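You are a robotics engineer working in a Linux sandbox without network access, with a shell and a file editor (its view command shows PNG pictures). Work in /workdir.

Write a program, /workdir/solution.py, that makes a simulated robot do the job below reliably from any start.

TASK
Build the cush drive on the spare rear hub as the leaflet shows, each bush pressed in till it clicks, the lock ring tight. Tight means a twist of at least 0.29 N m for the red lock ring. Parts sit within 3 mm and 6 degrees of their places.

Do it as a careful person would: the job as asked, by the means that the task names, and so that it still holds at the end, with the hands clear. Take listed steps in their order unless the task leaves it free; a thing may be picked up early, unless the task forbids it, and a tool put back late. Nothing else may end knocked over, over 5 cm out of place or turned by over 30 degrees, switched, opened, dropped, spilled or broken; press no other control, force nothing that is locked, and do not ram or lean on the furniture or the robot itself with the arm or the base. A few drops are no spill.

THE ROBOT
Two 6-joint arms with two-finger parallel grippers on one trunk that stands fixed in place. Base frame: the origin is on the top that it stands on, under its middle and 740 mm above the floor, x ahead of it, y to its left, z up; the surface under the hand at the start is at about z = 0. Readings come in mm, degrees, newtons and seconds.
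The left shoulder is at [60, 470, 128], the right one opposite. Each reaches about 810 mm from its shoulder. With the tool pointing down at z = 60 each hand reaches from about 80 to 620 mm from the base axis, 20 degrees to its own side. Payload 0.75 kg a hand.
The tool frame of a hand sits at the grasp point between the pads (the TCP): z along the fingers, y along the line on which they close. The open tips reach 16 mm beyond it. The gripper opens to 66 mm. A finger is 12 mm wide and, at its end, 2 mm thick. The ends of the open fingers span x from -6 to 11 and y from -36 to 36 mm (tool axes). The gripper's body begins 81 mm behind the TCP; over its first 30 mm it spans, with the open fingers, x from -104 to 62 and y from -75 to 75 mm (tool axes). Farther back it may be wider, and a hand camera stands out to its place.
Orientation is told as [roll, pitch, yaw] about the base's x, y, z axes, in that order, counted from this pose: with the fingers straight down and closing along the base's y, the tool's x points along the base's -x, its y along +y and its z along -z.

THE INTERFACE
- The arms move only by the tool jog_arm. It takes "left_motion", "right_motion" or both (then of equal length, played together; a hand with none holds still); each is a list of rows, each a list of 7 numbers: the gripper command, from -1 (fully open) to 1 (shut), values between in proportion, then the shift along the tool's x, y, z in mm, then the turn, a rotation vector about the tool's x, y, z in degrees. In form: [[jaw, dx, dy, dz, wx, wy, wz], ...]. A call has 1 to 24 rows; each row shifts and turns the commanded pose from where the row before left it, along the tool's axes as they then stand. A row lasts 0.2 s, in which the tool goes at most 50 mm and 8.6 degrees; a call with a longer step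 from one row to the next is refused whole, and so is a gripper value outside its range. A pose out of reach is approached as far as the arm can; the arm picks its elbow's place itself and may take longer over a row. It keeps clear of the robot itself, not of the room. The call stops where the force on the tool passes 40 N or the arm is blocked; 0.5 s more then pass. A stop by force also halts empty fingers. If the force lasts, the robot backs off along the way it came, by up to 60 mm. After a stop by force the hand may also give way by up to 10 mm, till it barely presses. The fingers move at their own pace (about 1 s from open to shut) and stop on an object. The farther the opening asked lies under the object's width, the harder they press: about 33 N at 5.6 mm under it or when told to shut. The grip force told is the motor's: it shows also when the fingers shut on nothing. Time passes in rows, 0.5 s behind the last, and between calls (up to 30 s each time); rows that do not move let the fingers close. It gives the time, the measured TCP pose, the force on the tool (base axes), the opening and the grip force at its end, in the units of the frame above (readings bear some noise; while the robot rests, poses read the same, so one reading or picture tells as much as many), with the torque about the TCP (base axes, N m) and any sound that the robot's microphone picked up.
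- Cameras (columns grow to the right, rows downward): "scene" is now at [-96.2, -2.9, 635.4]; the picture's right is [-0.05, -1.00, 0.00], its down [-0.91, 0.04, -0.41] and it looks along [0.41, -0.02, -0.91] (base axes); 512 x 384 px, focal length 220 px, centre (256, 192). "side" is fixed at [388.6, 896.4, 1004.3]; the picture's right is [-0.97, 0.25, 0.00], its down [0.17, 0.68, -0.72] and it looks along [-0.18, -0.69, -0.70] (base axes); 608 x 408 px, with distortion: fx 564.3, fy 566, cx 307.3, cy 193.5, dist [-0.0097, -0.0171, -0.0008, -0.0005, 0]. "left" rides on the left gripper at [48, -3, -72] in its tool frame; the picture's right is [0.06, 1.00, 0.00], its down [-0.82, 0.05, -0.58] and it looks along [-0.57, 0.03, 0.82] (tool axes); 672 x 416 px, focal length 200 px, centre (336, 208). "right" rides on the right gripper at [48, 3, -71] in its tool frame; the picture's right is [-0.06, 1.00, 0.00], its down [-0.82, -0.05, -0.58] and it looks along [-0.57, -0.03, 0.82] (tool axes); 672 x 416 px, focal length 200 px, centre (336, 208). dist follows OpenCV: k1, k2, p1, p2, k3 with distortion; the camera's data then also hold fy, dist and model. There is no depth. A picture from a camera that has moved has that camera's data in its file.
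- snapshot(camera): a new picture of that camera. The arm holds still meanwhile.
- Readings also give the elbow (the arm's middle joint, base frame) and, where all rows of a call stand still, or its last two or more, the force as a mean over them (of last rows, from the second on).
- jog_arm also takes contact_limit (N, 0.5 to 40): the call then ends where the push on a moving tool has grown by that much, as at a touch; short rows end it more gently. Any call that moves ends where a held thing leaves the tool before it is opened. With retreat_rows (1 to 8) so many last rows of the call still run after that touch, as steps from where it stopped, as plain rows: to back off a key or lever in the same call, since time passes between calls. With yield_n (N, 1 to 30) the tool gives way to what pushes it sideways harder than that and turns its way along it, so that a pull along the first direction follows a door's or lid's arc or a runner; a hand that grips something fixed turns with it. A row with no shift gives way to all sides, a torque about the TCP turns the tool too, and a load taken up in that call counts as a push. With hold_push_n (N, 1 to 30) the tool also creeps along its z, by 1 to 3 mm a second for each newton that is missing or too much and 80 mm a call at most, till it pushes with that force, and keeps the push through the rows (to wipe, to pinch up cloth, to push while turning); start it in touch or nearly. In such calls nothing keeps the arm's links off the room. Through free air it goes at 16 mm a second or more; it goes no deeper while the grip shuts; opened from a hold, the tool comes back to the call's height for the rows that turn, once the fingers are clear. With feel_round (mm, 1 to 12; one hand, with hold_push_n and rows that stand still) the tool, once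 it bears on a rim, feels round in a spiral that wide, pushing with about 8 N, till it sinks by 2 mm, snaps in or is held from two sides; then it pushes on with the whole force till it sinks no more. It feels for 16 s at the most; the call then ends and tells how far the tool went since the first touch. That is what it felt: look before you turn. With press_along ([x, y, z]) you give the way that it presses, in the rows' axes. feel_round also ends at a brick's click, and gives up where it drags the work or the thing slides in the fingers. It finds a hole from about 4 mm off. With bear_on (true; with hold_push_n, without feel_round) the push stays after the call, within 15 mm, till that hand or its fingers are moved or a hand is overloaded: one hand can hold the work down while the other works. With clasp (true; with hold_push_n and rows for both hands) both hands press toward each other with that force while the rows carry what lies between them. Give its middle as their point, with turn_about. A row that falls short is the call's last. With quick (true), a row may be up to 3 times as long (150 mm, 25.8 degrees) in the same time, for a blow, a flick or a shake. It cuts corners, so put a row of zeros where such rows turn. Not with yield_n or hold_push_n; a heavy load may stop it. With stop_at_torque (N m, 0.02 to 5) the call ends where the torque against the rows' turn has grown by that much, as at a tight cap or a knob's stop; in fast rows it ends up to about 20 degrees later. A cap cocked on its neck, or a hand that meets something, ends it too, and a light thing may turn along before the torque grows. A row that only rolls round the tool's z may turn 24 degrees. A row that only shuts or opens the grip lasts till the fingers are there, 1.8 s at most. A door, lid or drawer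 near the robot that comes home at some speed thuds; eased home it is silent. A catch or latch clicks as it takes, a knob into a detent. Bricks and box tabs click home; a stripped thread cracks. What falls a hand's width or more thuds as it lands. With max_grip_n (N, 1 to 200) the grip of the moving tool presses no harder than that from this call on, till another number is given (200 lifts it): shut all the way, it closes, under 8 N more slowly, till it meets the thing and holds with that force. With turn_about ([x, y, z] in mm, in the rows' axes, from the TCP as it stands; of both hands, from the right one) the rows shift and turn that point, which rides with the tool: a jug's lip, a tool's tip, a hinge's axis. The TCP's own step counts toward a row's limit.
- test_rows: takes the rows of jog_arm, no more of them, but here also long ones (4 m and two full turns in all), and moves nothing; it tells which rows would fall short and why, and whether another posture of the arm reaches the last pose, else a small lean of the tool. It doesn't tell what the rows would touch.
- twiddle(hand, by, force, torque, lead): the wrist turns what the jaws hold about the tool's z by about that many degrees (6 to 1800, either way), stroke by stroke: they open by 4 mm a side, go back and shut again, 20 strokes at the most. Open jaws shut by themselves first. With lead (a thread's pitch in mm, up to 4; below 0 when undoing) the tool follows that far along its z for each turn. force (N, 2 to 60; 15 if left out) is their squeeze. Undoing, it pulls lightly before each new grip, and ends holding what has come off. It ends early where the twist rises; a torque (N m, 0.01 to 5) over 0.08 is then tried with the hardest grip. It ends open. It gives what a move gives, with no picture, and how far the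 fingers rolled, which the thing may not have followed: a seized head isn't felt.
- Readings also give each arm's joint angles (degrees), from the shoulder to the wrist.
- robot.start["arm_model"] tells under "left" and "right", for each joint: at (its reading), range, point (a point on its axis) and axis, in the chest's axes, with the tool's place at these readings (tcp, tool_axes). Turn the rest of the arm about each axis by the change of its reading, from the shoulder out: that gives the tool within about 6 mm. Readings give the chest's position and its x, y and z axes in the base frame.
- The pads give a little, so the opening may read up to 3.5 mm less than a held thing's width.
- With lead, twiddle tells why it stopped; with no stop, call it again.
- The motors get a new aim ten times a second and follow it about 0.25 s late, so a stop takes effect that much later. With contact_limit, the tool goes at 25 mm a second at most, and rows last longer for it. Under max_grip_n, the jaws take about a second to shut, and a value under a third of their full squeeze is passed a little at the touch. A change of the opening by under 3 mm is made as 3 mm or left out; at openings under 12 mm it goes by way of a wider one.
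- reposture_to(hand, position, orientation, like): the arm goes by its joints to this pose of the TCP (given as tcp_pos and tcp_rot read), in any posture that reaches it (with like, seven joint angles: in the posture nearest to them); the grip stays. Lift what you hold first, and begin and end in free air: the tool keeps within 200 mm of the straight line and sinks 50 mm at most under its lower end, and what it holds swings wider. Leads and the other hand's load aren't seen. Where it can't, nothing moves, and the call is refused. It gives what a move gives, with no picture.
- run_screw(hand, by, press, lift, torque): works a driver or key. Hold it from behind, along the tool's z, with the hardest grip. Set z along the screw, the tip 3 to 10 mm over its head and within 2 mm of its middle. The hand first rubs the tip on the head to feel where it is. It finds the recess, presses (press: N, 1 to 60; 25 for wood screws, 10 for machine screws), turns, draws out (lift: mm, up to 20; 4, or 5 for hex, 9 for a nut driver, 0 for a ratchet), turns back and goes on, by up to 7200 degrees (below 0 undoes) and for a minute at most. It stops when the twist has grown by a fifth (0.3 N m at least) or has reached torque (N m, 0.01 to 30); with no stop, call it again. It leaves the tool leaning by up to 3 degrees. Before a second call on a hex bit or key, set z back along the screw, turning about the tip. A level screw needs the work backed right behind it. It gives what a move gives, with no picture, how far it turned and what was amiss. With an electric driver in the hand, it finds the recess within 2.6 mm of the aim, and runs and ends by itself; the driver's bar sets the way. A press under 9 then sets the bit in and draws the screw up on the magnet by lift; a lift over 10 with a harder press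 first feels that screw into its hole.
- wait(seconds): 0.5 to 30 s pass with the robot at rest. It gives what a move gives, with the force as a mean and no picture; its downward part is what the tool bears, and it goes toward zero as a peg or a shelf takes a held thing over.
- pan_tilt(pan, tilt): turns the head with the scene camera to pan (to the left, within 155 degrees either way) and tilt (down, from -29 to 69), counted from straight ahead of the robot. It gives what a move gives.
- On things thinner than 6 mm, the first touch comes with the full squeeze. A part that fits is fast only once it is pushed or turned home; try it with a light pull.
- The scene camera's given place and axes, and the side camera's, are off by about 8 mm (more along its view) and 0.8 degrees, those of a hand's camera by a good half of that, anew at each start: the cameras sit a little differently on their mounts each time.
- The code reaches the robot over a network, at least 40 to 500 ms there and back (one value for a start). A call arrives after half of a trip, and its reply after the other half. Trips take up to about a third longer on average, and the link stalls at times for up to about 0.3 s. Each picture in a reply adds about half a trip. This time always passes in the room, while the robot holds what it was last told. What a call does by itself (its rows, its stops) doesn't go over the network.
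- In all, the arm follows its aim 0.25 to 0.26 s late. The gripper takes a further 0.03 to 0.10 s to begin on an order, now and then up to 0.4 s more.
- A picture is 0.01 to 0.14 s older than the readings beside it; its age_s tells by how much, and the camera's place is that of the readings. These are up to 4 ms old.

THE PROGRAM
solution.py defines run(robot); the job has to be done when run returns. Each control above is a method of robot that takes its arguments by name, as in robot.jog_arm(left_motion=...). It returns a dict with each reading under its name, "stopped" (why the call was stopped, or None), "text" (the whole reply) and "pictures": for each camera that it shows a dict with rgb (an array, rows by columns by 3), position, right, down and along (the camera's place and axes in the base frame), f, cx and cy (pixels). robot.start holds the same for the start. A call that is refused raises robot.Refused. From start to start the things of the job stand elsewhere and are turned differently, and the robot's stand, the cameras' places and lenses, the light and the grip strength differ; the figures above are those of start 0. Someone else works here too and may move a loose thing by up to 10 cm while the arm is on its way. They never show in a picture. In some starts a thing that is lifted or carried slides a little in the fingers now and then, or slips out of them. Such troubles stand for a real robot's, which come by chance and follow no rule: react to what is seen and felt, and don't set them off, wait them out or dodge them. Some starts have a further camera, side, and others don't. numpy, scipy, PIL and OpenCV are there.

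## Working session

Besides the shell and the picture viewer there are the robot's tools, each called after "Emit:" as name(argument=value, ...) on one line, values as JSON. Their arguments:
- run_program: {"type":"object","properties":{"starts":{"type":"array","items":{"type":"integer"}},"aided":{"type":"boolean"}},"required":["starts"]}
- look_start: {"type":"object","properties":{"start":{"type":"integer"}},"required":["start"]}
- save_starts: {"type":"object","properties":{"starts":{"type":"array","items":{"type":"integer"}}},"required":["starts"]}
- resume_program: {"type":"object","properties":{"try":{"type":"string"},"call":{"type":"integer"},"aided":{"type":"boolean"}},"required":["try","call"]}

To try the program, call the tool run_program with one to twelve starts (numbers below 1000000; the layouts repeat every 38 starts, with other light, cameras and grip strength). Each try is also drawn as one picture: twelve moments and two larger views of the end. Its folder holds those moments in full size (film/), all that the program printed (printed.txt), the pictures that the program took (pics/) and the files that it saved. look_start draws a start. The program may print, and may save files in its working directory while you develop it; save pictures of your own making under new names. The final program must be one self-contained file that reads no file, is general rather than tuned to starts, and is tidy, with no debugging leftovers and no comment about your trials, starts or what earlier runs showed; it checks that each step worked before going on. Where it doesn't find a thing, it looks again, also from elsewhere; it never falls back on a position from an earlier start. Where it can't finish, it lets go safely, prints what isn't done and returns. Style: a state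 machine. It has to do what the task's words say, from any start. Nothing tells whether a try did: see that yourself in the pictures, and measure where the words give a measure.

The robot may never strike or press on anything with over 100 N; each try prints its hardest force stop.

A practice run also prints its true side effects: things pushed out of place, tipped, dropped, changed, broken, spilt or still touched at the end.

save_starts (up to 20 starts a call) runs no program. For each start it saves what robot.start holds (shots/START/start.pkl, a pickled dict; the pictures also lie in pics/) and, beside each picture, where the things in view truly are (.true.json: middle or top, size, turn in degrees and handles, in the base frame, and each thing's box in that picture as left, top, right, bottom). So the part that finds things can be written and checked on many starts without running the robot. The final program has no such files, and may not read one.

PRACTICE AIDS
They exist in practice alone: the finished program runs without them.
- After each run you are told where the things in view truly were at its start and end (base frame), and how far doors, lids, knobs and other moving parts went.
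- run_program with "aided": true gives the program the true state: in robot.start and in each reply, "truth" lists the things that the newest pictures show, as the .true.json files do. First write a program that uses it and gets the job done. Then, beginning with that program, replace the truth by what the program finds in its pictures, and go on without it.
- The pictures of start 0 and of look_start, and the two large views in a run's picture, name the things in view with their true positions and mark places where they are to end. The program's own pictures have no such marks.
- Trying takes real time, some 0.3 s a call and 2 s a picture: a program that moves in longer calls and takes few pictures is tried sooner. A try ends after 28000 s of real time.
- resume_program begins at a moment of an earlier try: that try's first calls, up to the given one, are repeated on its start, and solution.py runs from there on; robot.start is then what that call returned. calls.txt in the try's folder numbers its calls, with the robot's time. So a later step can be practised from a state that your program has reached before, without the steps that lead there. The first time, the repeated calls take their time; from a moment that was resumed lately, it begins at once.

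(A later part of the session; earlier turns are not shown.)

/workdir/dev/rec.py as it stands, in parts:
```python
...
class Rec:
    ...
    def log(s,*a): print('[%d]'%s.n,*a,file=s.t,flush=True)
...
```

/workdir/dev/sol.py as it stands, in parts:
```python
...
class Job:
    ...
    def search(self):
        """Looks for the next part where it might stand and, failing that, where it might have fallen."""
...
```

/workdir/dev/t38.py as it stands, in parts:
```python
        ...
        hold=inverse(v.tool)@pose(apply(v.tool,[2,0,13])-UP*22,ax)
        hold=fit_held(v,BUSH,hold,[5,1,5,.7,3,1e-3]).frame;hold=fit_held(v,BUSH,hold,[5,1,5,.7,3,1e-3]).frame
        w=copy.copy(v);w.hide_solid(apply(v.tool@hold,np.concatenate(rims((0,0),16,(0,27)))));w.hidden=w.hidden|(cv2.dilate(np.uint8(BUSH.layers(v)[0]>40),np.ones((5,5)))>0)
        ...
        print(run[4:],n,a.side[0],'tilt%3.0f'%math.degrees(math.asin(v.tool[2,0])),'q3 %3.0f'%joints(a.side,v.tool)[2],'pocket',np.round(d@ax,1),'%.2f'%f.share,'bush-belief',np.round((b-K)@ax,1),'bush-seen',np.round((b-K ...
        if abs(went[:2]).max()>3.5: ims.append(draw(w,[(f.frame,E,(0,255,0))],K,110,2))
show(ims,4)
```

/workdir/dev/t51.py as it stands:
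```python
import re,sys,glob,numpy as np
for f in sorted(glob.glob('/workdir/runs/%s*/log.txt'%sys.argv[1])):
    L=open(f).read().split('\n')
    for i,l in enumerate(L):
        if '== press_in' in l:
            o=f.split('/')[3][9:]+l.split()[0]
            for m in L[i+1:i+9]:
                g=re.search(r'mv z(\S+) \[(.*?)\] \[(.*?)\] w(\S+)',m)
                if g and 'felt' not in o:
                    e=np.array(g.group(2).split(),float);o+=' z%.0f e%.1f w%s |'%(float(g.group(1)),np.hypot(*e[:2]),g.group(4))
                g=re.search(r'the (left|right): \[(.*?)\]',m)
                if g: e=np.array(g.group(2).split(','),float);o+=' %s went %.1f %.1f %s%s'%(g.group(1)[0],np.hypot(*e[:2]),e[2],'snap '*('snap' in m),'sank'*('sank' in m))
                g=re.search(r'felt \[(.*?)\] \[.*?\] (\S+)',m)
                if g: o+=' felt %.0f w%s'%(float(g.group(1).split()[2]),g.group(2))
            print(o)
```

Emit:
run_program(starts=[16,17,18,19,20,21,22,23,24,25,26,27])

```text
start 16: the program ran to its end; ended at 600 s after 471 calls; force stops 0; side effects: none; picture: runs/029_start16/film.png
truly, at the start (base frame, mm): blue inner spacer middle [373.0, 196.0, 6.0], turned 32.0 degrees; five-pin drive flange middle [355.0, 308.0, 24.0], turned -90.0 degrees; quick-change sprocket middle [336.0, -188.0, 23.0], turned -99.0 degrees; black axle collar middle [134.0, -252.0, 10.0], turned -35.0 degrees; orange cush bush middle [455.0, 286.0, 14.0], turned -31.0 degrees; orange cush bush middle [148.0, 91.0, 14.0], turned -169.0 degrees; orange cush bush middle [232.0, 298.0, 14.0], turned 156.0 degrees; orange cush bush middle [420.0, 16.0, 14.0], turned 87.0 degrees; orange cush bush middle [166.0, 227.0, 14.0], turned 168.0 degrees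; red lock ring middle [176.0, -62.0, 7.0], turned -20.0 degrees; awning hub grease tin middle [477.0, -447.0, 34.0], turned -97.0 degrees; steel drip pan middle [423.0, -436.0, 10.0], turned -97.0 degrees; awning contact spray can middle [597.0, -456.0, 107.0], turned -97.0 degrees; black sprocket rest middle [336.0, -188.0, 10.0], turned -109.0 degrees
truly, at the end (base frame, mm): blue inner spacer middle [285.0, 63.0, 84.0], turned 0.0 degrees; five-pin drive flange middle [289.0, 63.0, 97.0], turned -97.0 degrees; quick-change sprocket middle [285.0, 64.0, 101.0], turned 119.0 degrees; black axle collar middle [285.0, 63.0, 130.0], turned -43.0 degrees; orange cush bush middle [304.0, 105.0, 76.0], turned -123.0 degrees; orange cush bush middle [331.0, 58.0, 76.0], turned 119.0 degrees; orange cush bush middle [251.0, 95.0, 76.0], turned -120.0 degrees; orange cush bush middle [294.0, 18.0, 76.0], turned 122.0 degrees; orange cush bush middle [245.0, 41.0, 76.0], turned -103.0 degrees; red lock ring middle [285.0, 63.0, 111.0], turned -139.0 degrees; steel drip pan middle [423.0, -436.0, 10.0], turned -97.0 degrees; awning hub grease tin middle [477.0, -447.0, 34.0], turned -97.0 degrees; black sprocket rest middle [336.0, -188.0, 10.0], turned -109.0 degrees; awning contact spray can middle [597.0, -456.0, 107.0], turned -97.0 degrees; steel drip pan middle [534.0, 518.0, 10.0], turned -97.0 degrees
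The cush drive is built.

start 17: the program ran to its end; ended at 630 s after 478 calls; force stops 0; side effects: none; picture: runs/029_start17/film.png
truly, at the start (base frame, mm): blue inner spacer middle [462.0, 3.0, 6.0], turned 106.0 degrees; five-pin drive flange middle [393.0, 221.0, 24.0], turned -179.0 degrees; quick-change sprocket middle [397.0, -235.0, 23.0], turned -84.0 degrees; black axle collar middle [253.0, -226.0, 10.0], turned -24.0 degrees; orange cush bush middle [145.0, -82.0, 14.0], turned -39.0 degrees; orange cush bush middle [122.0, 80.0, 14.0], turned -133.0 degrees; orange cush bush middle [290.0, 211.0, 14.0], turned -114.0 degrees; orange cush bush middle [191.0, 122.0, 14.0], turned 88.0 degrees; orange cush bush middle [166.0, 206.0, 14.0], turned 147.0 degrees; red lock ring middle [45.0, -157.0, 7.0], turned 31.0 degrees; black sprocket rest middle [397.0, -235.0, 10.0], turned -94.0 degrees; cush drive leaflet middle [639.0, -9.0, 133.0], turned -82.0 degrees
truly, at the end (base frame, mm): blue inner spacer middle [291.0, -59.0, 84.0], turned 88.0 degrees; five-pin drive flange middle [287.0, -61.0, 97.0], turned 131.0 degrees; quick-change sprocket middle [290.0, -58.0, 101.0], turned 59.0 degrees; black axle collar middle [291.0, -59.0, 130.0], turned -35.0 degrees; orange cush bush middle [336.0, -54.0, 76.0], turned -108.0 degrees; orange cush bush middle [309.0, -101.0, 76.0], turned -124.0 degrees; orange cush bush middle [251.0, -35.0, 76.0], turned -98.0 degrees; orange cush bush middle [256.0, -89.0, 76.0], turned -142.0 degrees; orange cush bush middle [301.0, -14.0, 76.0], turned 132.0 degrees; red lock ring middle [291.0, -58.0, 111.0], turned 14.0 degrees; steel drip pan middle [439.0, 438.0, 10.0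], turned -85.0 degrees; black sprocket rest middle [397.0, -235.0, 10.0], turned -94.0 degrees; steel drip pan middle [530.0, -518.0, 10.0], turned -85.0 degrees; awning chain lube can middle [614.0, 454.0, 107.0], turned -85.0 degrees; awning hub grease tin middle [585.0, -518.0, 34.0], turned -85.0 degrees
The cush drive is built.

start 18: the program ran to its end; ended at 691 s after 413 calls; force stops 0; side effects: none; picture: runs/029_start18/film.png
truly, at the start (base frame, mm): blue inner spacer middle [173.0, 196.0, 6.0], turned -122.0 degrees; five-pin drive flange middle [393.0, 183.0, 24.0], turned 116.0 degrees; quick-change sprocket middle [365.0, -348.0, 23.0], turned -77.0 degrees; black axle collar middle [101.0, -137.0, 10.0], turned 61.0 degrees; orange cush bush middle [262.0, 39.0, 14.0], turned -103.0 degrees; orange cush bush middle [194.0, 269.0, 14.0], turned -92.0 degrees; orange cush bush middle [247.0, 183.0, 14.0], turned -90.0 degrees; orange cush bush middle [193.0, 55.0, 14.0], turned -71.0 degrees; orange cush bush middle [384.0, 45.0, 14.0], turned -10.0 degrees; red lock ring middle [443.0, -78.0, 7.0], turned 39.0 degrees; black sprocket rest middle [365.0, -348.0, 10.0], turned -87.0 degrees; cush drive leaflet middle [625.0, -112.0, 133.0], turned -95.0 degrees
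truly, at the end (base frame, mm): blue inner spacer middle [276.0, -92.0, 84.0], turned -130.0 degrees; five-pin drive flange middle [272.0, -89.0, 97.0], turned 51.0 degrees; quick-change sprocket middle [276.0, -91.0, 101.0], turned -93.0 degrees; black axle collar middle [276.0, -91.0, 130.0], turned 80.0 degrees; orange cush bush middle [322.0, -93.0, 76.0], turned -3.0 degrees; orange cush bush middle [240.0, -63.0, 76.0], turned -119.0 degrees; orange cush bush middle [292.0, -48.0, 76.0], turned -130.0 degrees; orange cush bush middle [238.0, -117.0, 76.0], turned -106.0 degrees; orange cush bush middle [288.0, -136.0, 76.0], turned 9.0 degrees; red lock ring middle [276.0, -91.0, 111.0], turned -85.0 degrees; black sprocket rest middle [364.0, -348.0, 10.0], turned -87.0 degrees; steel drip pan middle [489.0, 381.0, 10.0], turned -92.0 degrees; steel drip pan middle [452.0, -578.0, 10.0], turned -92.0 degrees; awning hub grease tin middle [507.0, -586.0, 34.0], turned -92.0 degrees; awning contact spray can middle [627.0, -585.0, 107.0], turned -92.0 degrees; awning chain lube can middle [664.0, 374.0, 107.0], turned -92.0 degrees
The cush drive is built.

start 19: the program ran to its end; ended at 616 s after 478 calls; force stops 0; side effects: none; picture: runs/029_start19/film.png
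truly, at the start (base frame, mm): blue inner spacer middle [396.0, 284.0, 6.0], turned 78.0 degrees; five-pin drive flange middle [339.0, 183.0, 24.0], turned -21.0 degrees; quick-change sprocket middle [277.0, -214.0, 23.0], turned -92.0 degrees; black axle collar middle [115.0, -118.0, 10.0], turned -73.0 degrees; orange cush bush middle [419.0, 61.0, 14.0], turned -123.0 degrees; orange cush bush middle [124.0, -8.0, 14.0], turned 70.0 degrees; orange cush bush middle [166.0, 93.0, 14.0], turned -74.0 degrees; orange cush bush middle [208.0, 313.0, 14.0], turned -150.0 degrees; orange cush bush middle [219.0, 108.0, 14.0], turned 92.0 degrees; red lock ring middle [420.0, -72.0, 7.0], turned -110.0 degrees; black sprocket rest middle [277.0, -214.0, 10.0], turned -102.0 degrees; cush drive leaflet middle [589.0, -56.0, 133.0], turned -98.0 degrees; steel drip pan middle [503.0, 434.0, 10.0], turned -95.0 degrees
truly, at the end (base frame, mm): blue inner spacer middle [270.0, -29.0, 84.0], turned 33.0 degrees; five-pin drive flange middle [272.0, -25.0, 97.0], turned -23.0 degrees; quick-change sprocket middle [270.0, -29.0, 101.0], turned 49.0 degrees; black axle collar middle [270.0, -29.0, 130.0], turned -57.0 degrees; orange cush bush middle [316.0, -33.0, 76.0], turned 14.0 degrees; orange cush bush middle [281.0, -74.0, 76.0], turned 113.0 degrees; orange cush bush middle [231.0, -53.0, 76.0], turned 24.0 degrees; orange cush bush middle [235.0, 1.0, 76.0], turned 119.0 degrees; orange cush bush middle [288.0, 13.0, 76.0], turned 106.0 degrees; red lock ring middle [270.0, -29.0, 111.0], turned 163.0 degrees; steel drip pan middle [426.0, -523.0, 10.0], turned -95.0 degrees; black sprocket rest middle [277.0, -214.0, 10.0], turned -102.0 degrees; awning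 hub grease tin middle [480.0, -533.0, 34.0], turned -95.0 degrees; steel drip pan middle [503.0, 434.0, 10.0], turned -95.0 degrees; awning contact spray can middle [600.0, -537.0, 107.0], turned -95.0 degrees; awning chain lube can middle [677.0, 420.0, 107.0], turned -95.0 degrees
The cush drive is built.

start 20: the program ran to its end; ended at 916 s after 643 calls; force stops 0; side effects: none; picture: runs/029_start20/film.png
truly, at the start (base frame, mm): blue inner spacer middle [44.0, 224.0, 6.0], turned -7.0 degrees; five-pin drive flange middle [374.0, 326.0, 24.0], turned -154.0 degrees; quick-change sprocket middle [374.0, -154.0, 23.0], turned -91.0 degrees; black axle collar middle [152.0, -223.0, 10.0], turned -160.0 degrees; orange cush bush middle [256.0, 222.0, 14.0], turned -14.0 degrees; orange cush bush middle [390.0, 185.0, 14.0], turned -126.0 degrees; orange cush bush middle [167.0, 33.0, 14.0], turned 72.0 degrees; orange cush bush middle [435.0, 70.0, 14.0], turned 40.0 degrees; orange cush bush middle [186.0, 241.0, 14.0], turned -147.0 degrees; red lock ring middle [111.0, -97.0, 7.0], turned -130.0 degrees; awning hub grease tin middle [502.0, -443.0, 34.0], turned -94.0 degrees; steel drip pan middle [447.0, -434.0, 10.0], turned -94.0 degrees; awning contact spray can middle [622.0, -447.0, 107.0], turned -94.0 degrees; steel drip pan middle [515.0, 523.0, 10.0], turned -94.0 degrees; awning chain lube can middle [690.0, 511.0, 107.0], turned -94.0 degrees
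truly, at the end (base frame, mm): blue inner spacer middle [287.0, 58.0, 84.0], turned 47.0 degrees; five-pin drive flange middle [288.0, 54.0, 97.0], turned -167.0 degrees; quick-change sprocket middle [287.0, 58.0, 101.0], turned 49.0 degrees; black axle collar middle [287.0, 58.0, 130.0], turned -16.0 degrees; orange cush bush middle [304.0, 101.0, 76.0], turned -76.0 degrees; orange cush bush middle [248.0, 34.0, 76.0], turned -62.0 degrees; orange cush bush middle [298.0, 14.0, 76.0], turned 97.0 degrees; orange cush bush middle [333.0, 55.0, 76.0], turned -92.0 degrees; orange cush bush middle [251.0, 88.0, 76.0], turned -141.0 degrees; red lock ring middle [287.0, 58.0, 111.0], turned -115.0 degrees; steel drip pan middle [447.0, -434.0, 10.0], turned -94.0 degrees; awning hub grease tin middle [502.0, -443.0, 34.0], turned -94.0 degrees; steel drip pan middle [515.0, 523.0, 10.0], turned -94.0 degrees; awning contact spray can middle [622.0, -447.0, 107.0], turned -94.0 degrees; black sprocket rest middle [374.0, -153.0, 10.0], turned -101.0 degrees; awning chain lube can middle [690.0, 511.0, 107.0], turned -94.0 degrees
The cush drive is built.

start 21: the program ran to its end; ended at 643 s after 482 calls; force stops 0; side effects: none; picture: runs/029_start21/film.png
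truly, at the start (base frame, mm): blue inner spacer middle [3.0, 170.0, 6.0], turned 130.0 degrees; five-pin drive flange middle [367.0, 270.0, 24.0], turned 14.0 degrees; quick-change sprocket middle [361.0, -145.0, 23.0], turned -101.0 degrees; black axle collar middle [83.0, -193.0, 10.0], turned 20.0 degrees; orange cush bush middle [72.0, 340.0, 14.0], turned 177.0 degrees; orange cush bush middle [79.0, 19.0, 14.0], turned -147.0 degrees; orange cush bush middle [275.0, 171.0, 14.0], turned -178.0 degrees; orange cush bush middle [152.0, 174.0, 14.0], turned 112.0 degrees; orange cush bush middle [380.0, 74.0, 14.0], turned -135.0 degrees; red lock ring middle [182.0, -137.0, 7.0], turned 73.0 degrees; steel drip pan middle [474.0, -421.0, 10.0], turned -86.0 degrees; awning hub grease tin middle [530.0, -423.0, 34.0], turned -86.0 degrees; steel drip pan middle [413.0, 537.0, 10.0], turned -86.0 degrees; awning contact spray can middle [649.0, -410.0, 107.0], turned -86.0 degrees; awning chain lube can middle [587.0, 548.0, 107.0], turned -86.0 degrees
truly, at the end (base frame, mm): blue inner spacer middle [249.0, 45.0, 84.0], turned 156.0 degrees; five-pin drive flange middle [250.0, 49.0, 97.0], turned -15.0 degrees; quick-change sprocket middle [249.0, 45.0, 101.0], turned 129.0 degrees; black axle collar middle [249.0, 45.0, 130.0], turned -4.0 degrees; orange cush bush middle [260.0, 90.0, 76.0], turned 162.0 degrees; orange cush bush middle [266.0, 2.0, 76.0], turned 44.0 degrees; orange cush bush middle [214.0, 16.0, 76.0], turned 160.0 degrees; orange cush bush middle [210.0, 70.0, 76.0], turned 147.0 degrees; orange cush bush middle [295.0, 48.0, 76.0], turned 70.0 degrees; red lock ring middle [249.0, 45.0, 111.0], turned 54.0 degrees; steel drip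 pan middle [413.0, 537.0, 10.0], turned -86.0 degrees; steel drip pan middle [474.0, -421.0, 10.0], turned -86.0 degrees; awning hub grease tin middle [530.0, -423.0, 34.0], turned -86.0 degrees; awning chain lube can middle [587.0, 548.0, 107.0], turned -86.0 degrees; black sprocket rest middle [361.0, -144.0, 10.0], turned -112.0 degrees; awning contact spray can middle [649.0, -410.0, 107.0], turned -86.0 degrees
The cush drive is built.

start 22: the program ran to its end; ended at 757 s after 465 calls; force stops 0; side effects: none; picture: runs/029_start22/film.png
truly, at the start (base frame, mm): blue inner spacer middle [127.0, 228.0, 6.0], turned 93.0 degrees; five-pin drive flange middle [423.0, 142.0, 24.0], turned 179.0 degrees; quick-change sprocket middle [347.0, -218.0, 23.0], turned -77.0 degrees; black axle collar middle [40.0, -166.0, 10.0], turned -158.0 degrees; orange cush bush middle [310.0, 144.0, 14.0], turned 11.0 degrees; orange cush bush middle [338.0, 304.0, 14.0], turned 36.0 degrees; orange cush bush middle [424.0, 255.0, 14.0], turned 119.0 degrees; orange cush bush middle [123.0, 57.0, 14.0], turned -70.0 degrees; orange cush bush middle [443.0, -32.0, 14.0], turned 141.0 degrees; red lock ring middle [132.0, -158.0, 7.0], turned 50.0 degrees; steel drip pan middle [453.0, -472.0, 10.0], turned -92.0 degrees; awning hub grease tin middle [508.0, -479.0, 34.0], turned -92.0 degrees; awning contact spray can middle [628.0, -477.0, 107.0], turned -92.0 degrees; black sprocket rest middle [347.0, -218.0, 10.0], turned -87.0 degrees; cush drive leaflet middle [613.0, -33.0, 133.0], turned -88.0 degrees
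truly, at the end (base frame, mm): blue inner spacer middle [273.0, 13.0, 84.0], turned 103.0 degrees; five-pin drive flange middle [269.0, 11.0, 97.0], turned 124.0 degrees; quick-change sprocket middle [273.0, 14.0, 101.0], turned -165.0 degrees; black axle collar middle [273.0, 14.0, 130.0], turned 46.0 degrees; orange cush bush middle [235.0, -12.0, 76.0], turned 8.0 degrees; orange cush bush middle [237.0, 42.0, 76.0], turned 11.0 degrees; orange cush bush middle [289.0, 57.0, 76.0], turned 84.0 degrees; orange cush bush middle [286.0, -30.0, 76.0], turned -61.0 degrees; orange cush bush middle [319.0, 12.0, 76.0], turned 66.0 degrees; red lock ring middle [273.0, 14.0, 111.0], turned 16.0 degrees; steel drip pan middle [453.0, -472.0, 10.0], turned -92.0 degrees; awning hub grease tin middle [508.0, -479.0, 34.0], turned -92.0 degrees; black sprocket rest middle [347.0, -218.0, 10.0], turned -87.0 degrees; steel drip pan middle [483.0, 488.0, 10.0], turned -92.0 degrees; awning contact spray can middle [628.0, -477.0, 107.0], turned -92.0 degrees; awning chain lube can middle [658.0, 482.0, 107.0], turned -92.0 degrees
The cush drive is built.

start 23: the program ran to its end; ended at 636 s after 449 calls; force stops 0; side effects: none; picture: runs/029_start23/film.png
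truly, at the start (base frame, mm): blue inner spacer middle [351.0, 113.0, 6.0], turned 149.0 degrees; five-pin drive flange middle [390.0, 230.0, 24.0], turned 0.0 degrees; quick-change sprocket middle [278.0, -293.0, 23.0], turned -84.0 degrees; black axle collar middle [323.0, -135.0, 10.0], turned 170.0 degrees; orange cush bush middle [244.0, 210.0, 14.0], turned 134.0 degrees; orange cush bush middle [98.0, -43.0, 14.0], turned -151.0 degrees; orange cush bush middle [263.0, 309.0, 14.0], turned -90.0 degrees; orange cush bush middle [131.0, 174.0, 14.0], turned -107.0 degrees; orange cush bush middle [181.0, 145.0, 14.0], turned 169.0 degrees; red lock ring middle [95.0, 58.0, 7.0], turned -63.0 degrees; awning hub grease tin middle [475.0, -510.0, 34.0], turned -91.0 degrees; steel drip pan middle [420.0, -503.0, 10.0], turned -91.0 degrees; black sprocket rest middle [278.0, -293.0, 10.0], turned -94.0 degrees; steel drip pan middle [443.0, 456.0, 10.0], turned -91.0 degrees; awning contact spray can middle [595.0, -508.0, 107.0], turned -91.0 degrees; awning chain lube can middle [618.0, 452.0, 107.0], turned -91.0 degrees
truly, at the end (base frame, mm): blue inner spacer middle [237.0, -19.0, 84.0], turned 153.0 degrees; five-pin drive flange middle [233.0, -21.0, 97.0], turned 124.0 degrees; quick-change sprocket middle [237.0, -18.0, 101.0], turned -164.0 degrees; black axle collar middle [237.0, -18.0, 130.0], turned 124.0 degrees; orange cush bush middle [252.0, 25.0, 76.0], turned 109.0 degrees; orange cush bush middle [250.0, -63.0, 76.0], turned 39.0 degrees; orange cush bush middle [200.0, 9.0, 76.0], turned -118.0 degrees; orange cush bush middle [199.0, -45.0, 76.0], turned 10.0 degrees; orange cush bush middle [283.0, -20.0, 76.0], turned 81.0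 degrees; red lock ring middle [237.0, -19.0, 111.0], turned 20.0 degrees; black sprocket rest middle [278.0, -293.0, 10.0], turned -94.0 degrees; steel drip pan middle [420.0, -503.0, 10.0], turned -91.0 degrees; steel drip pan middle [443.0, 456.0, 10.0], turned -91.0 degrees; awning hub grease tin middle [475.0, -510.0, 34.0], turned -91.0 degrees; awning contact spray can middle [595.0, -508.0, 107.0], turned -91.0 degrees; awning chain lube can middle [618.0, 452.0, 107.0], turned -91.0 degrees
The cush drive is built.

start 24: the program ran to its end; ended at 668 s after 435 calls; force stops 0; side effects: none; picture: runs/029_start24/film.png
truly, at the start (base frame, mm): blue inner spacer middle [323.0, 353.0, 6.0], turned 27.0 degrees; five-pin drive flange middle [379.0, 153.0, 24.0], turned 116.0 degrees; quick-change sprocket middle [354.0, -251.0, 23.0], turned -90.0 degrees; black axle collar middle [440.0, -24.0, 10.0], turned 146.0 degrees; orange cush bush middle [158.0, 11.0, 14.0], turned 116.0 degrees; orange cush bush middle [230.0, 144.0, 14.0], turned 137.0 degrees; orange cush bush middle [66.0, 111.0, 14.0], turned 143.0 degrees; orange cush bush middle [94.0, 51.0, 14.0], turned -37.0 degrees; orange cush bush middle [110.0, 164.0, 14.0], turned 68.0 degrees; red lock ring middle [94.0, -73.0, 7.0], turned -46.0 degrees; awning hub grease tin middle [477.0, -506.0, 34.0], turned -94.0 degrees; steel drip pan middle [422.0, -497.0, 10.0], turned -94.0 degrees; awning contact spray can middle [597.0, -509.0, 107.0], turned -94.0 degrees; black sprocket rest middle [354.0, -251.0, 10.0], turned -100.0 degrees; cush drive leaflet middle [613.0, 71.0, 133.0], turned -93.0 degrees; steel drip pan middle [489.0, 461.0, 10.0], turned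 -94.0 degrees
truly, at the end (base frame, mm): blue inner spacer middle [261.0, -5.0, 84.0], turned 4.0 degrees; five-pin drive flange middle [263.0, 0.0, 97.0], turned -23.0 degrees; quick-change sprocket middle [261.0, -4.0, 101.0], turned -167.0 degrees; black axle collar middle [261.0, -5.0, 130.0], turned 137.0 degrees; orange cush bush middle [307.0, -8.0, 76.0], turned 144.0 degrees; orange cush bush middle [278.0, 38.0, 76.0], turned 106.0 degrees; orange cush bush middle [222.0, -29.0, 76.0], turned -94.0 degrees; orange cush bush middle [272.0, -49.0, 76.0], turned -10.0 degrees; orange cush bush middle [226.0, 25.0, 76.0], turned 118.0 degrees; red lock ring middle [261.0, -5.0, 111.0], turned 4.0 degrees; steel drip pan middle [422.0, -497.0, 10.0], turned -94.0 degrees; black sprocket rest middle [354.0, -251.0, 10.0], turned -100.0 degrees; awning hub grease tin middle [477.0, -506.0, 34.0], turned -94.0 degrees; steel drip pan middle [489.0, 461.0, 10.0], turned -94.0 degrees; awning contact spray can middle [597.0, -509.0, 107.0], turned -94.0 degrees; awning chain lube can middle [663.0, 449.0, 107.0], turned -94.0 degrees
The cush drive is built.

start 25: the program ran to its end; ended at 578 s after 417 calls; force stops 0; side effects: none; picture: runs/029_start25/film.png
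truly, at the start (base frame, mm): blue inner spacer middle [392.0, -35.0, 6.0], turned 69.0 degrees; five-pin drive flange middle [365.0, 198.0, 24.0], turned -96.0 degrees; quick-change sprocket middle [338.0, -204.0, 23.0], turned -82.0 degrees; black axle collar middle [182.0, -136.0, 10.0], turned -58.0 degrees; orange cush bush middle [85.0, 66.0, 14.0], turned -128.0 degrees; orange cush bush middle [252.0, 191.0, 14.0], turned 131.0 degrees; orange cush bush middle [306.0, 320.0, 14.0], turned -156.0 degrees; orange cush bush middle [46.0, 146.0, 14.0], turned -36.0 degrees; orange cush bush middle [105.0, 206.0, 14.0], turned 44.0 degrees; red lock ring middle [16.0, -110.0, 7.0], turned 163.0 degrees; black sprocket rest middle [338.0, -204.0, 10.0], turned -92.0 degrees; cush drive leaflet middle [592.0, -37.0, 133.0], turned -91.0 degrees; steel drip pan middle [438.0, 463.0, 10.0], turned -91.0 degrees
truly, at the end (base frame, mm): blue inner spacer middle [232.0, -13.0, 84.0], turned 92.0 degrees; five-pin drive flange middle [228.0, -16.0, 97.0], turned 124.0 degrees; quick-change sprocket middle [232.0, -13.0, 101.0], turned -20.0 degrees; black axle collar middle [233.0, -13.0, 130.0], turned -59.0 degrees; orange cush bush middle [245.0, -57.0, 76.0], turned -112.0 degrees; orange cush bush middle [194.0, -39.0, 76.0], turned -141.0 degrees; orange cush bush middle [195.0, 15.0, 76.0], turned -170.0 degrees; orange cush bush middle [278.0, -14.0, 76.0], turned -128.0 degrees; orange cush bush middle [247.0, 30.0, 76.0], turned 18.0 degrees; red lock ring middle [232.0, -13.0, 111.0], turned -86.0 degrees; steel drip pan middle [417.0, -497.0, 10.0], turned -91.0 degrees; steel drip pan middle [438.0, 463.0, 10.0], turned -91.0 degrees; awning hub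 grease tin middle [471.0, -503.0, 34.0], turned -91.0 degrees; black sprocket rest middle [338.0, -203.0, 10.0], turned -92.0 degrees; awning contact spray can middle [592.0, -501.0, 107.0], turned -91.0 degrees; awning chain lube can middle [613.0, 459.0, 107.0], turned -91.0 degrees
The cush drive is built.

start 26: the program ran to its end; ended at 562 s after 421 calls; force stops 0; side effects: none; picture: runs/029_start26/film.png
truly, at the start (base frame, mm): blue inner spacer middle [157.0, 99.0, 6.0], turned -3.0 degrees; five-pin drive flange middle [356.0, 245.0, 24.0], turned 96.0 degrees; quick-change sprocket middle [397.0, -159.0, 23.0], turned -77.0 degrees; black axle collar middle [107.0, -60.0, 10.0], turned -56.0 degrees; orange cush bush middle [248.0, 275.0, 14.0], turned 66.0 degrees; orange cush bush middle [406.0, 118.0, 14.0], turned 11.0 degrees; orange cush bush middle [175.0, 170.0, 14.0], turned 91.0 degrees; orange cush bush middle [357.0, 373.0, 14.0], turned 63.0 degrees; orange cush bush middle [156.0, 226.0, 14.0], turned 178.0 degrees; red lock ring middle [486.0, 83.0, 7.0], turned -169.0 degrees; steel drip pan middle [422.0, 549.0, 10.0], turned -84.0 degrees; awning chain lube can middle [596.0, 568.0, 107.0], turned -84.0 degrees; steel drip pan middle [527.0, -405.0, 10.0], turned -84.0 degrees; awning hub grease tin middle [582.0, -404.0, 34.0], turned -84.0 degrees
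truly, at the end (base frame, mm): blue inner spacer middle [281.0, 51.0, 84.0], turned 73.0 degrees; five-pin drive flange middle [277.0, 53.0, 97.0], turned 60.0 degrees; quick-change sprocket middle [281.0, 52.0, 101.0], turned 132.0 degrees; black axle collar middle [280.0, 51.0, 130.0], turned -45.0 degrees; orange cush bush middle [241.0, 74.0, 76.0], turned -43.0 degrees; orange cush bush middle [300.0, 9.0, 76.0], turned -161.0 degrees; orange cush bush middle [247.0, 20.0, 76.0], turned -175.0 degrees; orange cush bush middle [290.0, 96.0, 76.0], turned -18.0 degrees; orange cush bush middle [326.0, 56.0, 76.0], turned 90.0 degrees; red lock ring middle [281.0, 51.0, 111.0], turned -110.0 degrees; steel drip pan middle [422.0, 549.0, 10.0], turned -84.0 degrees; steel drip pan middle [527.0, -405.0, 10.0], turned -84.0 degrees; awning chain lube can middle [596.0, 568.0, 107.0], turned -84.0 degrees; black sprocket rest middle [397.0, -159.0, 10.0], turned -87.0 degrees; awning hub grease tin middle [582.0, -404.0, 34.0], turned -84.0 degrees
The cush drive is built.

start 27: the program ran to its end; ended at 640 s after 489 calls; force stops 0; side effects: none; picture: runs/029_start27/film.png
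truly, at the start (base frame, mm): blue inner spacer middle [147.0, 330.0, 6.0], turned 75.0 degrees; five-pin drive flange middle [312.0, 235.0, 24.0], turned 179.0 degrees; quick-change sprocket middle [400.0, -237.0, 23.0], turned -70.0 degrees; black axle collar middle [42.0, -189.0, 10.0], turned -129.0 degrees; orange cush bush middle [186.0, 263.0, 14.0], turned 116.0 degrees; orange cush bush middle [423.0, 76.0, 14.0], turned 163.0 degrees; orange cush bush middle [149.0, 91.0, 14.0], turned 84.0 degrees; orange cush bush middle [231.0, -135.0, 14.0], turned -80.0 degrees; orange cush bush middle [450.0, -31.0, 14.0], turned -73.0 degrees; red lock ring middle [414.0, -110.0, 7.0], turned 41.0 degrees; cush drive leaflet middle [618.0, 112.0, 133.0], turned -87.0 degrees; steel drip pan middle [528.0, -448.0, 10.0], turned -84.0 degrees; black sprocket rest middle [400.0, -237.0, 10.0], turned -80.0 degrees; awning hub grease tin middle [583.0, -447.0, 34.0], turned -84.0 degrees
truly, at the end (base frame, mm): blue inner spacer middle [285.0, 10.0, 84.0], turned 45.0 degrees; five-pin drive flange middle [281.0, 12.0, 97.0], turned 59.0 degrees; quick-change sprocket middle [285.0, 10.0, 101.0], turned -157.0 degrees; black axle collar middle [285.0, 10.0, 130.0], turned 73.0 degrees; orange cush bush middle [245.0, 33.0, 76.0], turned 138.0 degrees; orange cush bush middle [331.0, 15.0, 76.0], turned -62.0 degrees; orange cush bush middle [295.0, 55.0, 76.0], turned 72.0 degrees; orange cush bush middle [251.0, -21.0, 76.0], turned -99.0 degrees; orange cush bush middle [304.0, -32.0, 76.0], turned -29.0 degrees; red lock ring middle [285.0, 10.0, 111.0], turned -16.0 degrees; steel drip pan middle [430.0, 507.0, 10.0], turned -84.0 degrees; black sprocket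 rest middle [400.0, -237.0, 10.0], turned -80.0 degrees; steel drip pan middle [528.0, -448.0, 10.0], turned -84.0 degrees; awning hub grease tin middle [583.0, -447.0, 34.0], turned -84.0 degrees; awning chain lube can middle [605.0, 525.0, 107.0], turned -84.0 degrees; awning contact spray can middle [702.0, -430.0, 107.0], turned -84.0 degrees
The cush drive is built.
```

```bash
cd /workdir && df -h . | tail -1 && cat > ev <<'E'
#!/usr/bin/env python3
import re,sys,glob
for f in sorted(glob.glob('/workdir/runs/%s*/log.txt'%sys.argv[1]),key=lambda f:(len(f),f)):
    T=open(f).read();L=T.split('\n');o=[]
    for l in L:
        m=re.match(r'\[(\d+)\] (?:== )?(search|examine|take_back|recover|back_off|SLID|find_hub)( \d+)?',l)
        if m and m.group(1)!='0': o.append('%s%s@%s'%(m.group(2)[:6],(m.group(3) or '').strip(),m.group(1)))
        if ' aside ' in l: o.append('aside@'+l.split()[0])
        if 'left the tool' in l: o.append('LEFT'+l.split()[0])
        m=re.search(r'heard: ([^|]*)',l)
        if m and m.group(1).strip()!='snap': o.append(m.group(1).strip()+l.split()[0])
    tw=re.findall(r'\] twist .*\] (\S+) \S+',T);rz=re.findall(r'\] ring \[.*?(\S+) *\]',T)
    print(f.split('/')[3][9:],'snaps',len(re.findall('heard:[^|]*snap',T)),'press',T.count('== press_home'),'lower',T.count('== lower'),'twist',*tw[-3:],'z',*rz,'turn',sum(map(int,re.findall(r'stroke (\d+)',T))),*o,'CRASH'*('Traceback' in T))
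E
chmod +x ev; ./ev 029; ./ev 028
```

```text
/dev/vda        252G  5.1G   77G   7% /
16 snaps 5 press 2 lower 5 twist 0.23 0.51 z 103.16 turn 1093 take_b0@80 SLID@81 take_b0@110 SLID@111 
17 snaps 5 press 2 lower 5 twist 0.1 0.41 0.62 z 103.35 turn 1091 take_b4@213 take_b4@247 
18 snaps 5 press 2 lower 5 twist 0.06 0.4 0.54 z 103.33 turn 1097 SLID@170 
19 snaps 5 press 4 lower 5 twist 0.05 0.38 0.63 z 102.82 turn 1092 take_b0@80 
20 snaps 5 press 3 lower 5 twist 0.13 0.41 0.6 z 106.76 103.82 turn 1075 take_b4@224 take_b4@258 SLID@259 take_b4@289 SLID@290 take_b4@319 SLID@320 take_b4@349 SLID@350 
21 snaps 5 press 1 lower 5 twist 0.33 0.43 0.6 z 105.83 104.63 turn 1064 take_b4@203 SLID@204 
22 snaps 5 press 2 lower 5 twist 0.36 0.43 0.63 z 103.35 turn 1117 take_b2@158 
23 snaps 5 press 4 lower 5 twist 0.43 0.46 0.53 z 104.14 turn 1073 SLID@211 
24 snaps 5 press 2 lower 5 twist 0.37 0.48 0.57 z 102.82 turn 1100 
25 snaps 5 press 2 lower 5 twist 0.31 0.46 0.56 z 103.53 turn 1109 
26 snaps 5 press 2 lower 5 twist 0.17 0.52 z 103.94 turn 1088 take_b1@117 SLID@118 
27 snaps 4 press 4 lower 5 twist 0.3 0.46 0.59 z 103.26 turn 1120 take_b3@203 SLID@204 SLID@399 
2 snaps 5 press 1 lower 5 twist 0.37 0.72 z 103.88 turn 1094 
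4 snaps 4 press 5 lower 5 twist 0.3 0.54 z 103.13 turn 1119 take_b0@94 SLID@95 take_b0@133 SLID@134 
6 snaps 4 press 4 lower 5 twist 0.17 0.46 0.52 z 103.24 turn 1100 
8 snaps 5 press 1 lower 5 twist 0.34 0.57 z 103.62 turn 1098 SLID@91 take_b3@173 search4@219 
10 snaps 5 press 2 lower 5 twist 0.39 0.61 z 105.52 turn 1099 take_b3@173 search4@244 
11 snaps 5 press 2 lower 5 twist 0.15 0.51 z 102.86 turn 1092 take_b2@172 
12 snaps 5 press 1 lower 4 twist 0.5 0.65 z 102.28 turn 1092 
13 snaps 5 press 1 lower 5 twist 0.28 0.59 z 103.77 turn 1092 take_b1@107 take_b3@201 
14 snaps 5 press 1 lower 4 twist 0.38 0.67 z 102.87 turn 1095 take_b2@136 SLID@218 
15 snaps 5 press 1 lower 5 twist 0.27 0.49 0.75 z 103.36 turn 1112 take_b3@163 SLID@164 
```

```bash
cd /workdir && ./lg 029_start27 | grep -E "snap|== press|felt|thumb|== choose" | cut -c1-130 | head -50; ./lg 029_start27 | grep -B5 -A3 "399. SLID" | cut -c1-130;  ./lg 029_start20 | grep -E "stroke|twist|\] ring" | cut -c1-90 | awk 'NR<8||NR>24'; python3 dev/t51.py 029_start20; python3 dev/t51.py 029_start17;  python3 dev/t51.py 029_start16
```

```text
[55] == choose 0 t=70
[75] == press_in 0 t=96
[79] felt [0.37 -0.74 -1.07] [-1.5 3.2 3.9] 28.6 False
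[84] == press_home 0 t=109
[89] thumb [0.79 0.79 -1.15] [1. -2. 13.3]
[90] thumb [0.78 0.79 -1.25] [3. -1.8 17.6]
[91] thumb [0.76 0.78 -1.23] [0.5 1.3 23.]
[92] thumb [0.54 0.57 -1.32] [0.8 3.9 24.7]
[93] >> heard: snap
[93] thumb [0.42 0.76 -2.11] [-1.9 5. 26.4]
[98] == choose 1 t=122
[117] == press_in 1 t=143
[121] felt [1.16 3.4 -1.19] [2.6 3.9 5.] 26.9 False
[126] == press_home 1 t=158
[131] >> heard: snap
[131] thumb [1.99 -1.04 -1.61] [1.2 2.3 13.2]
[136] == choose 2 t=168
[157] == press_in 2 t=194
[162] felt [1.06 0.11 0.05] [-12.2 11.9 5.7] 26.9 False
[167] == press_home 2 t=220
[172] thumb [0.02 -1.25 -0.94] [1.3 -1.3 12.]
[173] thumb [0.01 -1.26 -1.14] [0.7 -0.1 18.6]
[174] thumb [0.09 -1.17 -1.22] [1.4 0.6 22.3]
[175] >> heard: snap
[175] thumb [-0.12 -0.88 -2.21] [-0.9 3. 25.6]
[180] == choose 3 t=233
[198] == press_in 3 t=254
[202] felt [1.35 -1.54 12.93] [-3.8 7.9 -4.8] 26.9 False
[214] == choose 3 t=289
[232] == press_in 3 t=311
[236] >> the left: [-0.6, 0.7, -1.6] | heard: snap | stopped in row 3 (left hand): sank
[236] felt [0.99 -1.39 -1.35] [4.2 -7.8 8.1] 26.9 True
[241] == choose 4 t=329
[262] == press_in 4 t=358
[266] felt [-0.85 0.5 -0.53] [-2. -3.3 1.3] 26.9 False
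[271] == press_home 4 t=372
[276] thumb [-0.34 1.11 0.03] [1.7 0.9 16.1]
[277] thumb [-0.48 0.94 0.01] [1.1 -0.2 17.6]
[278] thumb [-0.49 0.95 -0.1] [0. -2.7 21.1]
[279] thumb [-0.62 0.86 -0.12] [-0.4 -6.5 24.4]
[280] >> heard: snap
[280] thumb [-0.45 0.87 -0.84] [-1.1 -6.8 28.1]
[285] == choose 5 t=386
[315] == choose 6 t=417
[348] == choose 7 t=449
[382] == choose 8 t=486
[457] == choose 9 t=599
[486] == choose 10 t=633
[395] == carry 8 t=500
[395] seat [283.28 10. 108.5] cost 7.3
[398] mv z171.7 [-1.16 0.05 0.25] [7. 16.3 3.8] w55.1
[399] held [-1.94 0.51 -0.08] [-0.16 -10.66 0.11] share 0.38 27
[399] free [-0.04 0.07 7.11] [0.25 1.24 -0.02] share 0.54 38
[399] SLID
[399] == lower 8 t=506
[401] mv z151.2 [0.57 -0.24 -0.3] [7.5 15.7 3.9] w55.1
[402] mv z135.4 [0.35 -0.49 -0.06] [7.2 14. 2.9] w55.1
[551] stroke 216 [1.2 1.48 -6.91] [0.6 -0.6 3.3] -0.19 55.8
[555] twist 138.1 [0.68 1.68 -6.73] [-4.8 6.1 -0.8] 0.04 55.4
[556] twist 136.2 [0.69 1.77 -6.71] [-4.9 6.6 0.] 0.04 55.4
[557] twist 135.1 [0.69 1.78 -6.71] [-2.3 3.9 -0.3] 0.07 55.4
[558] twist 133.4 [0.69 1.77 -6.72] [-2.3 3. -0.8] 0.05 55.4
[559] twist 132.2 [0.68 1.78 -6.73] [0.1 0. 0.] 0.1 55.4
[560] twist 130.5 [0.69 1.78 -6.72] [-0.4 -1.2 -0.4] 0.07 55.4
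[578] twist 103.4 [1.8 2.18 -6.54] [-1.4 2.3 0.4] 0.08 55.4
[581] ring [-0.36 0.17 106.76] share 0.65
[589] stroke 275 [0.47 0.09 -2.69] [-0.5 -0.1 -0.4] 0.09 56.1
[593] stroke 275 [0.68 0.09 -4.2] [-2. 4.6 0.9] 0.04 56.4
[597] stroke 275 [0.46 0.1 -4.24] [-0.7 2.4 0.5] 0.05 56.8
[601] stroke 34 [0.97 0.49 -4.53] [0.1 1. -0.3] -0.16 57.5
[605] twist 135.4 [0.56 0.79 -4.44] [-3.6 4.5 0.] 0.13 55.4
[606] twist 135.1 [0.35 0.79 -4.54] [-3.1 3.4 0.2] 0.41 55.4
[607] twist 134.1 [0.36 0.79 -4.54] [-1.6 2.2 0.] 0.6 55.4
[610] ring [-0.17 -0.62 103.82] share 0.63
20[75] z91 e2.1 w24.8 | z84 e1.0 w24.8 | z80 e1.0 w24.8 | l went 0.6 -0.2  felt 1 w28.9
20[114] z93 e1.1 w23.1 | z85 e1.9 w23.1 | z82 e0.5 w23.1 | l went 0.8 -15.9 snap sank felt -1 w26.9
20[142] z91 e2.5 w24.5 | z82 e1.0 w24.5 | z79 e1.0 w24.5 | l went 0.6 -1.5 snap sank felt -1 w28.6
20[167] z90 e1.1 w24.8 | z84 e1.6 w27.5 | z80 e0.3 w28.6 | l went 1.2 -0.4  felt 0 w28.6
20[218] z94 e1.6 w23.1 | z84 e1.2 w25.5 | z84 e1.8 w26.9 | r went 0.5 -2.2  felt 14 w26.9
20[252] z92 e0.4 w24.8 | z86 e0.9 w26.9 | z82 e0.7 w28.6 | r went 1.4 -3.9  felt 12 w26.9
20[283] z91 e0.5 w24.5 | z85 e0.4 w27.5 | z82 e1.0 w28.6 | r went 0.5 -3.4  felt 12 w26.9
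20[314] z93 e0.1 w24.1 | z82 e1.1 w26.5 | z80 e0.9 w27.5 | r went 2.9 -3.0  felt 12 w26.9
20[344] z94 e0.1 w24.8 | z83 e0.6 w26.9 | z83 e0.6 w28.6 | r went 6.5 -7.2 sank felt 8 w27.9
20[377] z98 e2.0 w24.8 | z88 e1.0 w26.5 | z78 e0.6 w28.6 | r went 0.4 -0.6  felt 0 w28.6
17[75] z93 e1.2 w23.9 | z84 e1.1 w25.4 | z78 e0.4 w26.6 | l went 1.0 -14.5 sank felt 1 w26.8
17[114] z93 e1.1 w25.6 | z88 e1.0 w25.6 | z80 e1.1 w25.6 | l went 0.4 -0.8 snap sank felt -0 w28.7
17[142] z91 e0.2 w25.7 | z84 e0.1 w28.6 | z82 e0.7 w28.7 | r went 0.7 -1.0 snap sank felt 0 w28.7
17[167] z91 e1.0 w25.7 | z83 e0.2 w28.6 | z81 e0.3 w28.9 | r went 0.2 -14.4 sank felt 1 w28.9
17[208] z88 e2.4 w24.4 | z81 e0.7 w26.6 | z81 e0.7 w26.8 | r went 3.1 -2.8 sank felt 15 w26.8
17[242] z91 e0.6 w25.2 | z85 e1.1 w27.8 | z82 e0.5 w28.2 | r went 3.0 -7.2 sank felt 8 w28.0
17[276] z91 e1.1 w23.9 | z87 e1.4 w25.8 | z80 e0.3 w26.8 | r went 0.2 -1.0 snap sank felt 0 w26.8
16[75] z94 e0.7 w23.6 | z85 e0.9 w25.1 | z80 e1.2 w26.6 | l went 4.2 -8.2 sank felt 7 w26.6
16[105] z94 e2.7 w25.1 | z86 e0.9 w26.6 | z80 e0.8 w28.5 | l went 3.3 -5.3 sank felt 10 w27.4
16[135] z93 e1.4 w24.7 | z85 e1.4 w26.2 | z80 e0.9 w27.7 | l went 0.6 -15.6 snap sank felt -1 w28.1
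16[164] z93 e2.0 w23.6 | z85 e1.1 w23.6 | z79 e0.5 w23.6 | l went 1.6 -0.1  felt 0 w26.6
16[203] z89 e1.5 w25.1 | z84 e1.5 w25.1 | z82 e1.2 w25.1 | l went 0.6 -1.0 snap sank felt -1 w28.9
16[233] z92 e0.7 w23.6 | z84 e1.5 w25.5 | z81 e0.3 w26.6 | l went 3.4 -15.0 sank felt 1 w26.6
16[274] z89 e0.7 w23.9 | z84 e0.9 w26.6 | z79 e1.2 w27.0 | l went 0.6 -15.4 snap sank felt -1 w27.0
```

```bash
cd /workdir && sed -i "s/'heard:\[^|\]\*snap'/'heard:[^|\\\\n]*snap'/" ev && cd dev && export OMP_NUM_THREADS=1 && sed -i 's/3,1e-3\])/3,1e-3],.88)/g; /if i in first/d' t38.py && sed -i 's/if abs(went\[:2\]).max()>3.5:/if went[2]<-2.1 and went[2]>-9:/' t38.py && python3 t38.py 029_start20 029_start17 029_start16 | sed 's/  */ /g; s/\[ /[/g; s/^start//'
```

```text
20 79 l tilt -0 q3 86 pocket [0.1 0.1 0.3] 0.93 bush-belief [0.7 -0.6 2.7] bush-seen [0.6 -0.7] touch [0.3 -0.8 -15. ] went [-0.2 -0.6 -0.2] w 24.8
20 118 l tilt 0 q3 81 pocket [0.3 0.1 0.1] 0.93 bush-belief [-0.3 0.2 4.2] bush-seen [-0.6 0.1] touch [-0.5 -0.5 -0.5] went [0.8 0.2 -15.9] w 23.1
20 146 l tilt 1 q3 71 pocket [-0. -0.1 -0.4] 0.91 bush-belief [-0.9 -0.4 2.3] bush-seen [-0.9 -0.4] touch [0. -0.1 -14.4] went [0.4 -0.5 -1.5] w 24.5
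20 171 l tilt 0 q3 65 pocket [0.2 0.2 -0.6] 0.86 bush-belief [0.1 0.2 3.8] bush-seen [-0. 0.] touch [0.8 -0.1 -13.4] went [-0.6 1. -0.4] w 28.6
20 222 r tilt 1 q3 45 pocket [-0.1 -0.2 0.1] 0.87 bush-belief [0.5 1.6 5.8] bush-seen [0.6 1.9] touch [-0.2 2.8 -0.4] went [0. 0.5 -2.2] w 26.9
20 256 r tilt 1 q3 42 pocket [0. -0.1 -0.4] 0.86 bush-belief [-0.5 -0.3 3.5] bush-seen [-0.5 -0.2] touch [-0.5 -0.2 0.3] went [-1.1 0.9 -3.9] w 28.6
20 287 r tilt 1 q3 43 pocket [-0.3 -0. 0.7] 0.83 bush-belief [0.3 0.8 4.8] bush-seen [0.5 0.8] touch [0.6 1. -0.9] went [-0.2 -0.5 -3.4] w 28.6
20 318 r tilt 1 q3 44 pocket [0. -0.3 -0.1] 0.84 bush-belief [-0.8 0.3 2.2] bush-seen [-0.8 0.6] touch [-2.4 1. -0.2] went [1. 2.8 -3. ] w 27.5
20 348 r tilt 0 q3 45 pocket [0.3 -0.4 -0.6] 0.84 bush-belief [0.6 -0.2 5.2] bush-seen [0.3 0.2] touch [-0.3 0.1 0.6] went [6.3 -1.8 -7.2] w 28.6
20 381 r tilt 1 q3 44 pocket [0.3 -0.3 -0.7] 0.87 bush-belief [0.8 0. 0.7] bush-seen [0.5 0.4] touch [0.3 0.4 -14.2] went [0. -0.4 -0.6] w 28.6
17 79 l tilt -0 q3 43 pocket [0.2 -0. -0.1] 0.81 bush-belief [0.1 0.3 0.7] bush-seen [-0.1 0.4] touch [-0.1 0.4 0.6] went [0.6 -0.8 -14.5] w 26.6
17 118 l tilt -0 q3 42 pocket [0.5 0.3 0. ] 0.89 bush-belief [1.5 0.4 3.1] bush-seen [1. 0.1] touch [1. 0.4 -14.3] went [-0.1 -0.4 -0.8] w 25.6
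17 146 r tilt 11 q3 75 pocket [0.1 0.4 0.2] 0.89 bush-belief [-0.2 -0.5 5.4] bush-seen [-0.4 -0.9] touch [-0.2 -1.5 -13.1] went [0.7 -0.1 -1. ] w 28.7
17 171 r tilt 1 q3 81 pocket [0. -0. 0.2] 0.85 bush-belief [0.5 0.2 4.6] bush-seen [0.5 0.2] touch [0.8 0.1 1. ] went [0.2 -0.1 -14.4] w 28.9
17 212 r tilt 1 q3 64 pocket [-0.2 -0.1 0.4] 0.71 bush-belief [-0.8 0.1 3.3] bush-seen [-0.6 0.1] touch [-0.4 0.4 1.7] went [3.1 -0.7 -2.8] w 26.8
17 246 r tilt 1 q3 65 pocket [0.1 0.1 0.5] 0.70 bush-belief [0.3 -0.2 6.3] bush-seen [0.2 -0.3] touch [0.8 -0.5 0.9] went [2.9 -0.9 -7.2] w 28.2
17 280 r tilt 1 q3 65 pocket [0. -0.1 0.4] 0.70 bush-belief [0.6 -0.4 4. ] bush-seen [0.6 -0.4] touch [1.3 -0.7 -13.1] went [-0.2 0.1 -1. ] w 26.8
16 79 l tilt 0 q3 88 pocket [0. 0.2 0.4] 0.80 bush-belief [-0.5 -0.8 3.2] bush-seen [-0.5 -0.9] touch [-0.5 -0.9 -0. ] went [4.1 0.7 -8.2] w 26.6
16 109 l tilt 1 q3 88 pocket [0. -0.1 0.4] 0.76 bush-belief [0.7 -0.9 2.9] bush-seen [0.7 -0.7] touch [0.4 -0.6 -0.3] went [-3.1 1.3 -5.3] w 28.5
16 139 l tilt 1 q3 88 pocket [0.3 0.1 0.5] 0.76 bush-belief [0.9 -0.9 3.1] bush-seen [0.6 -1. ] touch [0.5 -0.9 -0.5] went [0.3 0.6 -15.6] w 27.7
16 168 l tilt -0 q3 84 pocket [-0. -0.2 -0.4] 0.90 bush-belief [0.3 0.9 2.5] bush-seen [0.3 1.1] touch [-0.1 0.5 -14.5] went [1.5 -0.5 -0.1] w 23.6
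16 207 l tilt 0 q3 76 pocket [0.2 -0.5 0.1] 0.89 bush-belief [0.8 -1.5 4.8] bush-seen [0.6 -1.1] touch [0.8 0.2 -14.6] went [0.1 -0.6 -1. ] w 25.1
16 237 l tilt 1 q3 67 pocket [-0.4 -0.1 -0.6] 0.87 bush-belief [-0.6 0. 3.7] bush-seen [-0.2 0.1] touch [1.4 -2.7 0.9] went [-0.3 3.4 -15. ] w 26.6
16 278 l tilt 1 q3 63 pocket [-0.1 -0.3 -0.4] 0.84 bush-belief [-0.8 -0.3 2.5] bush-seen [-0.7 -0. ] touch [1.4 0.1 0.3] went [-0.5 -0.4 -15.4] w 27.0
```

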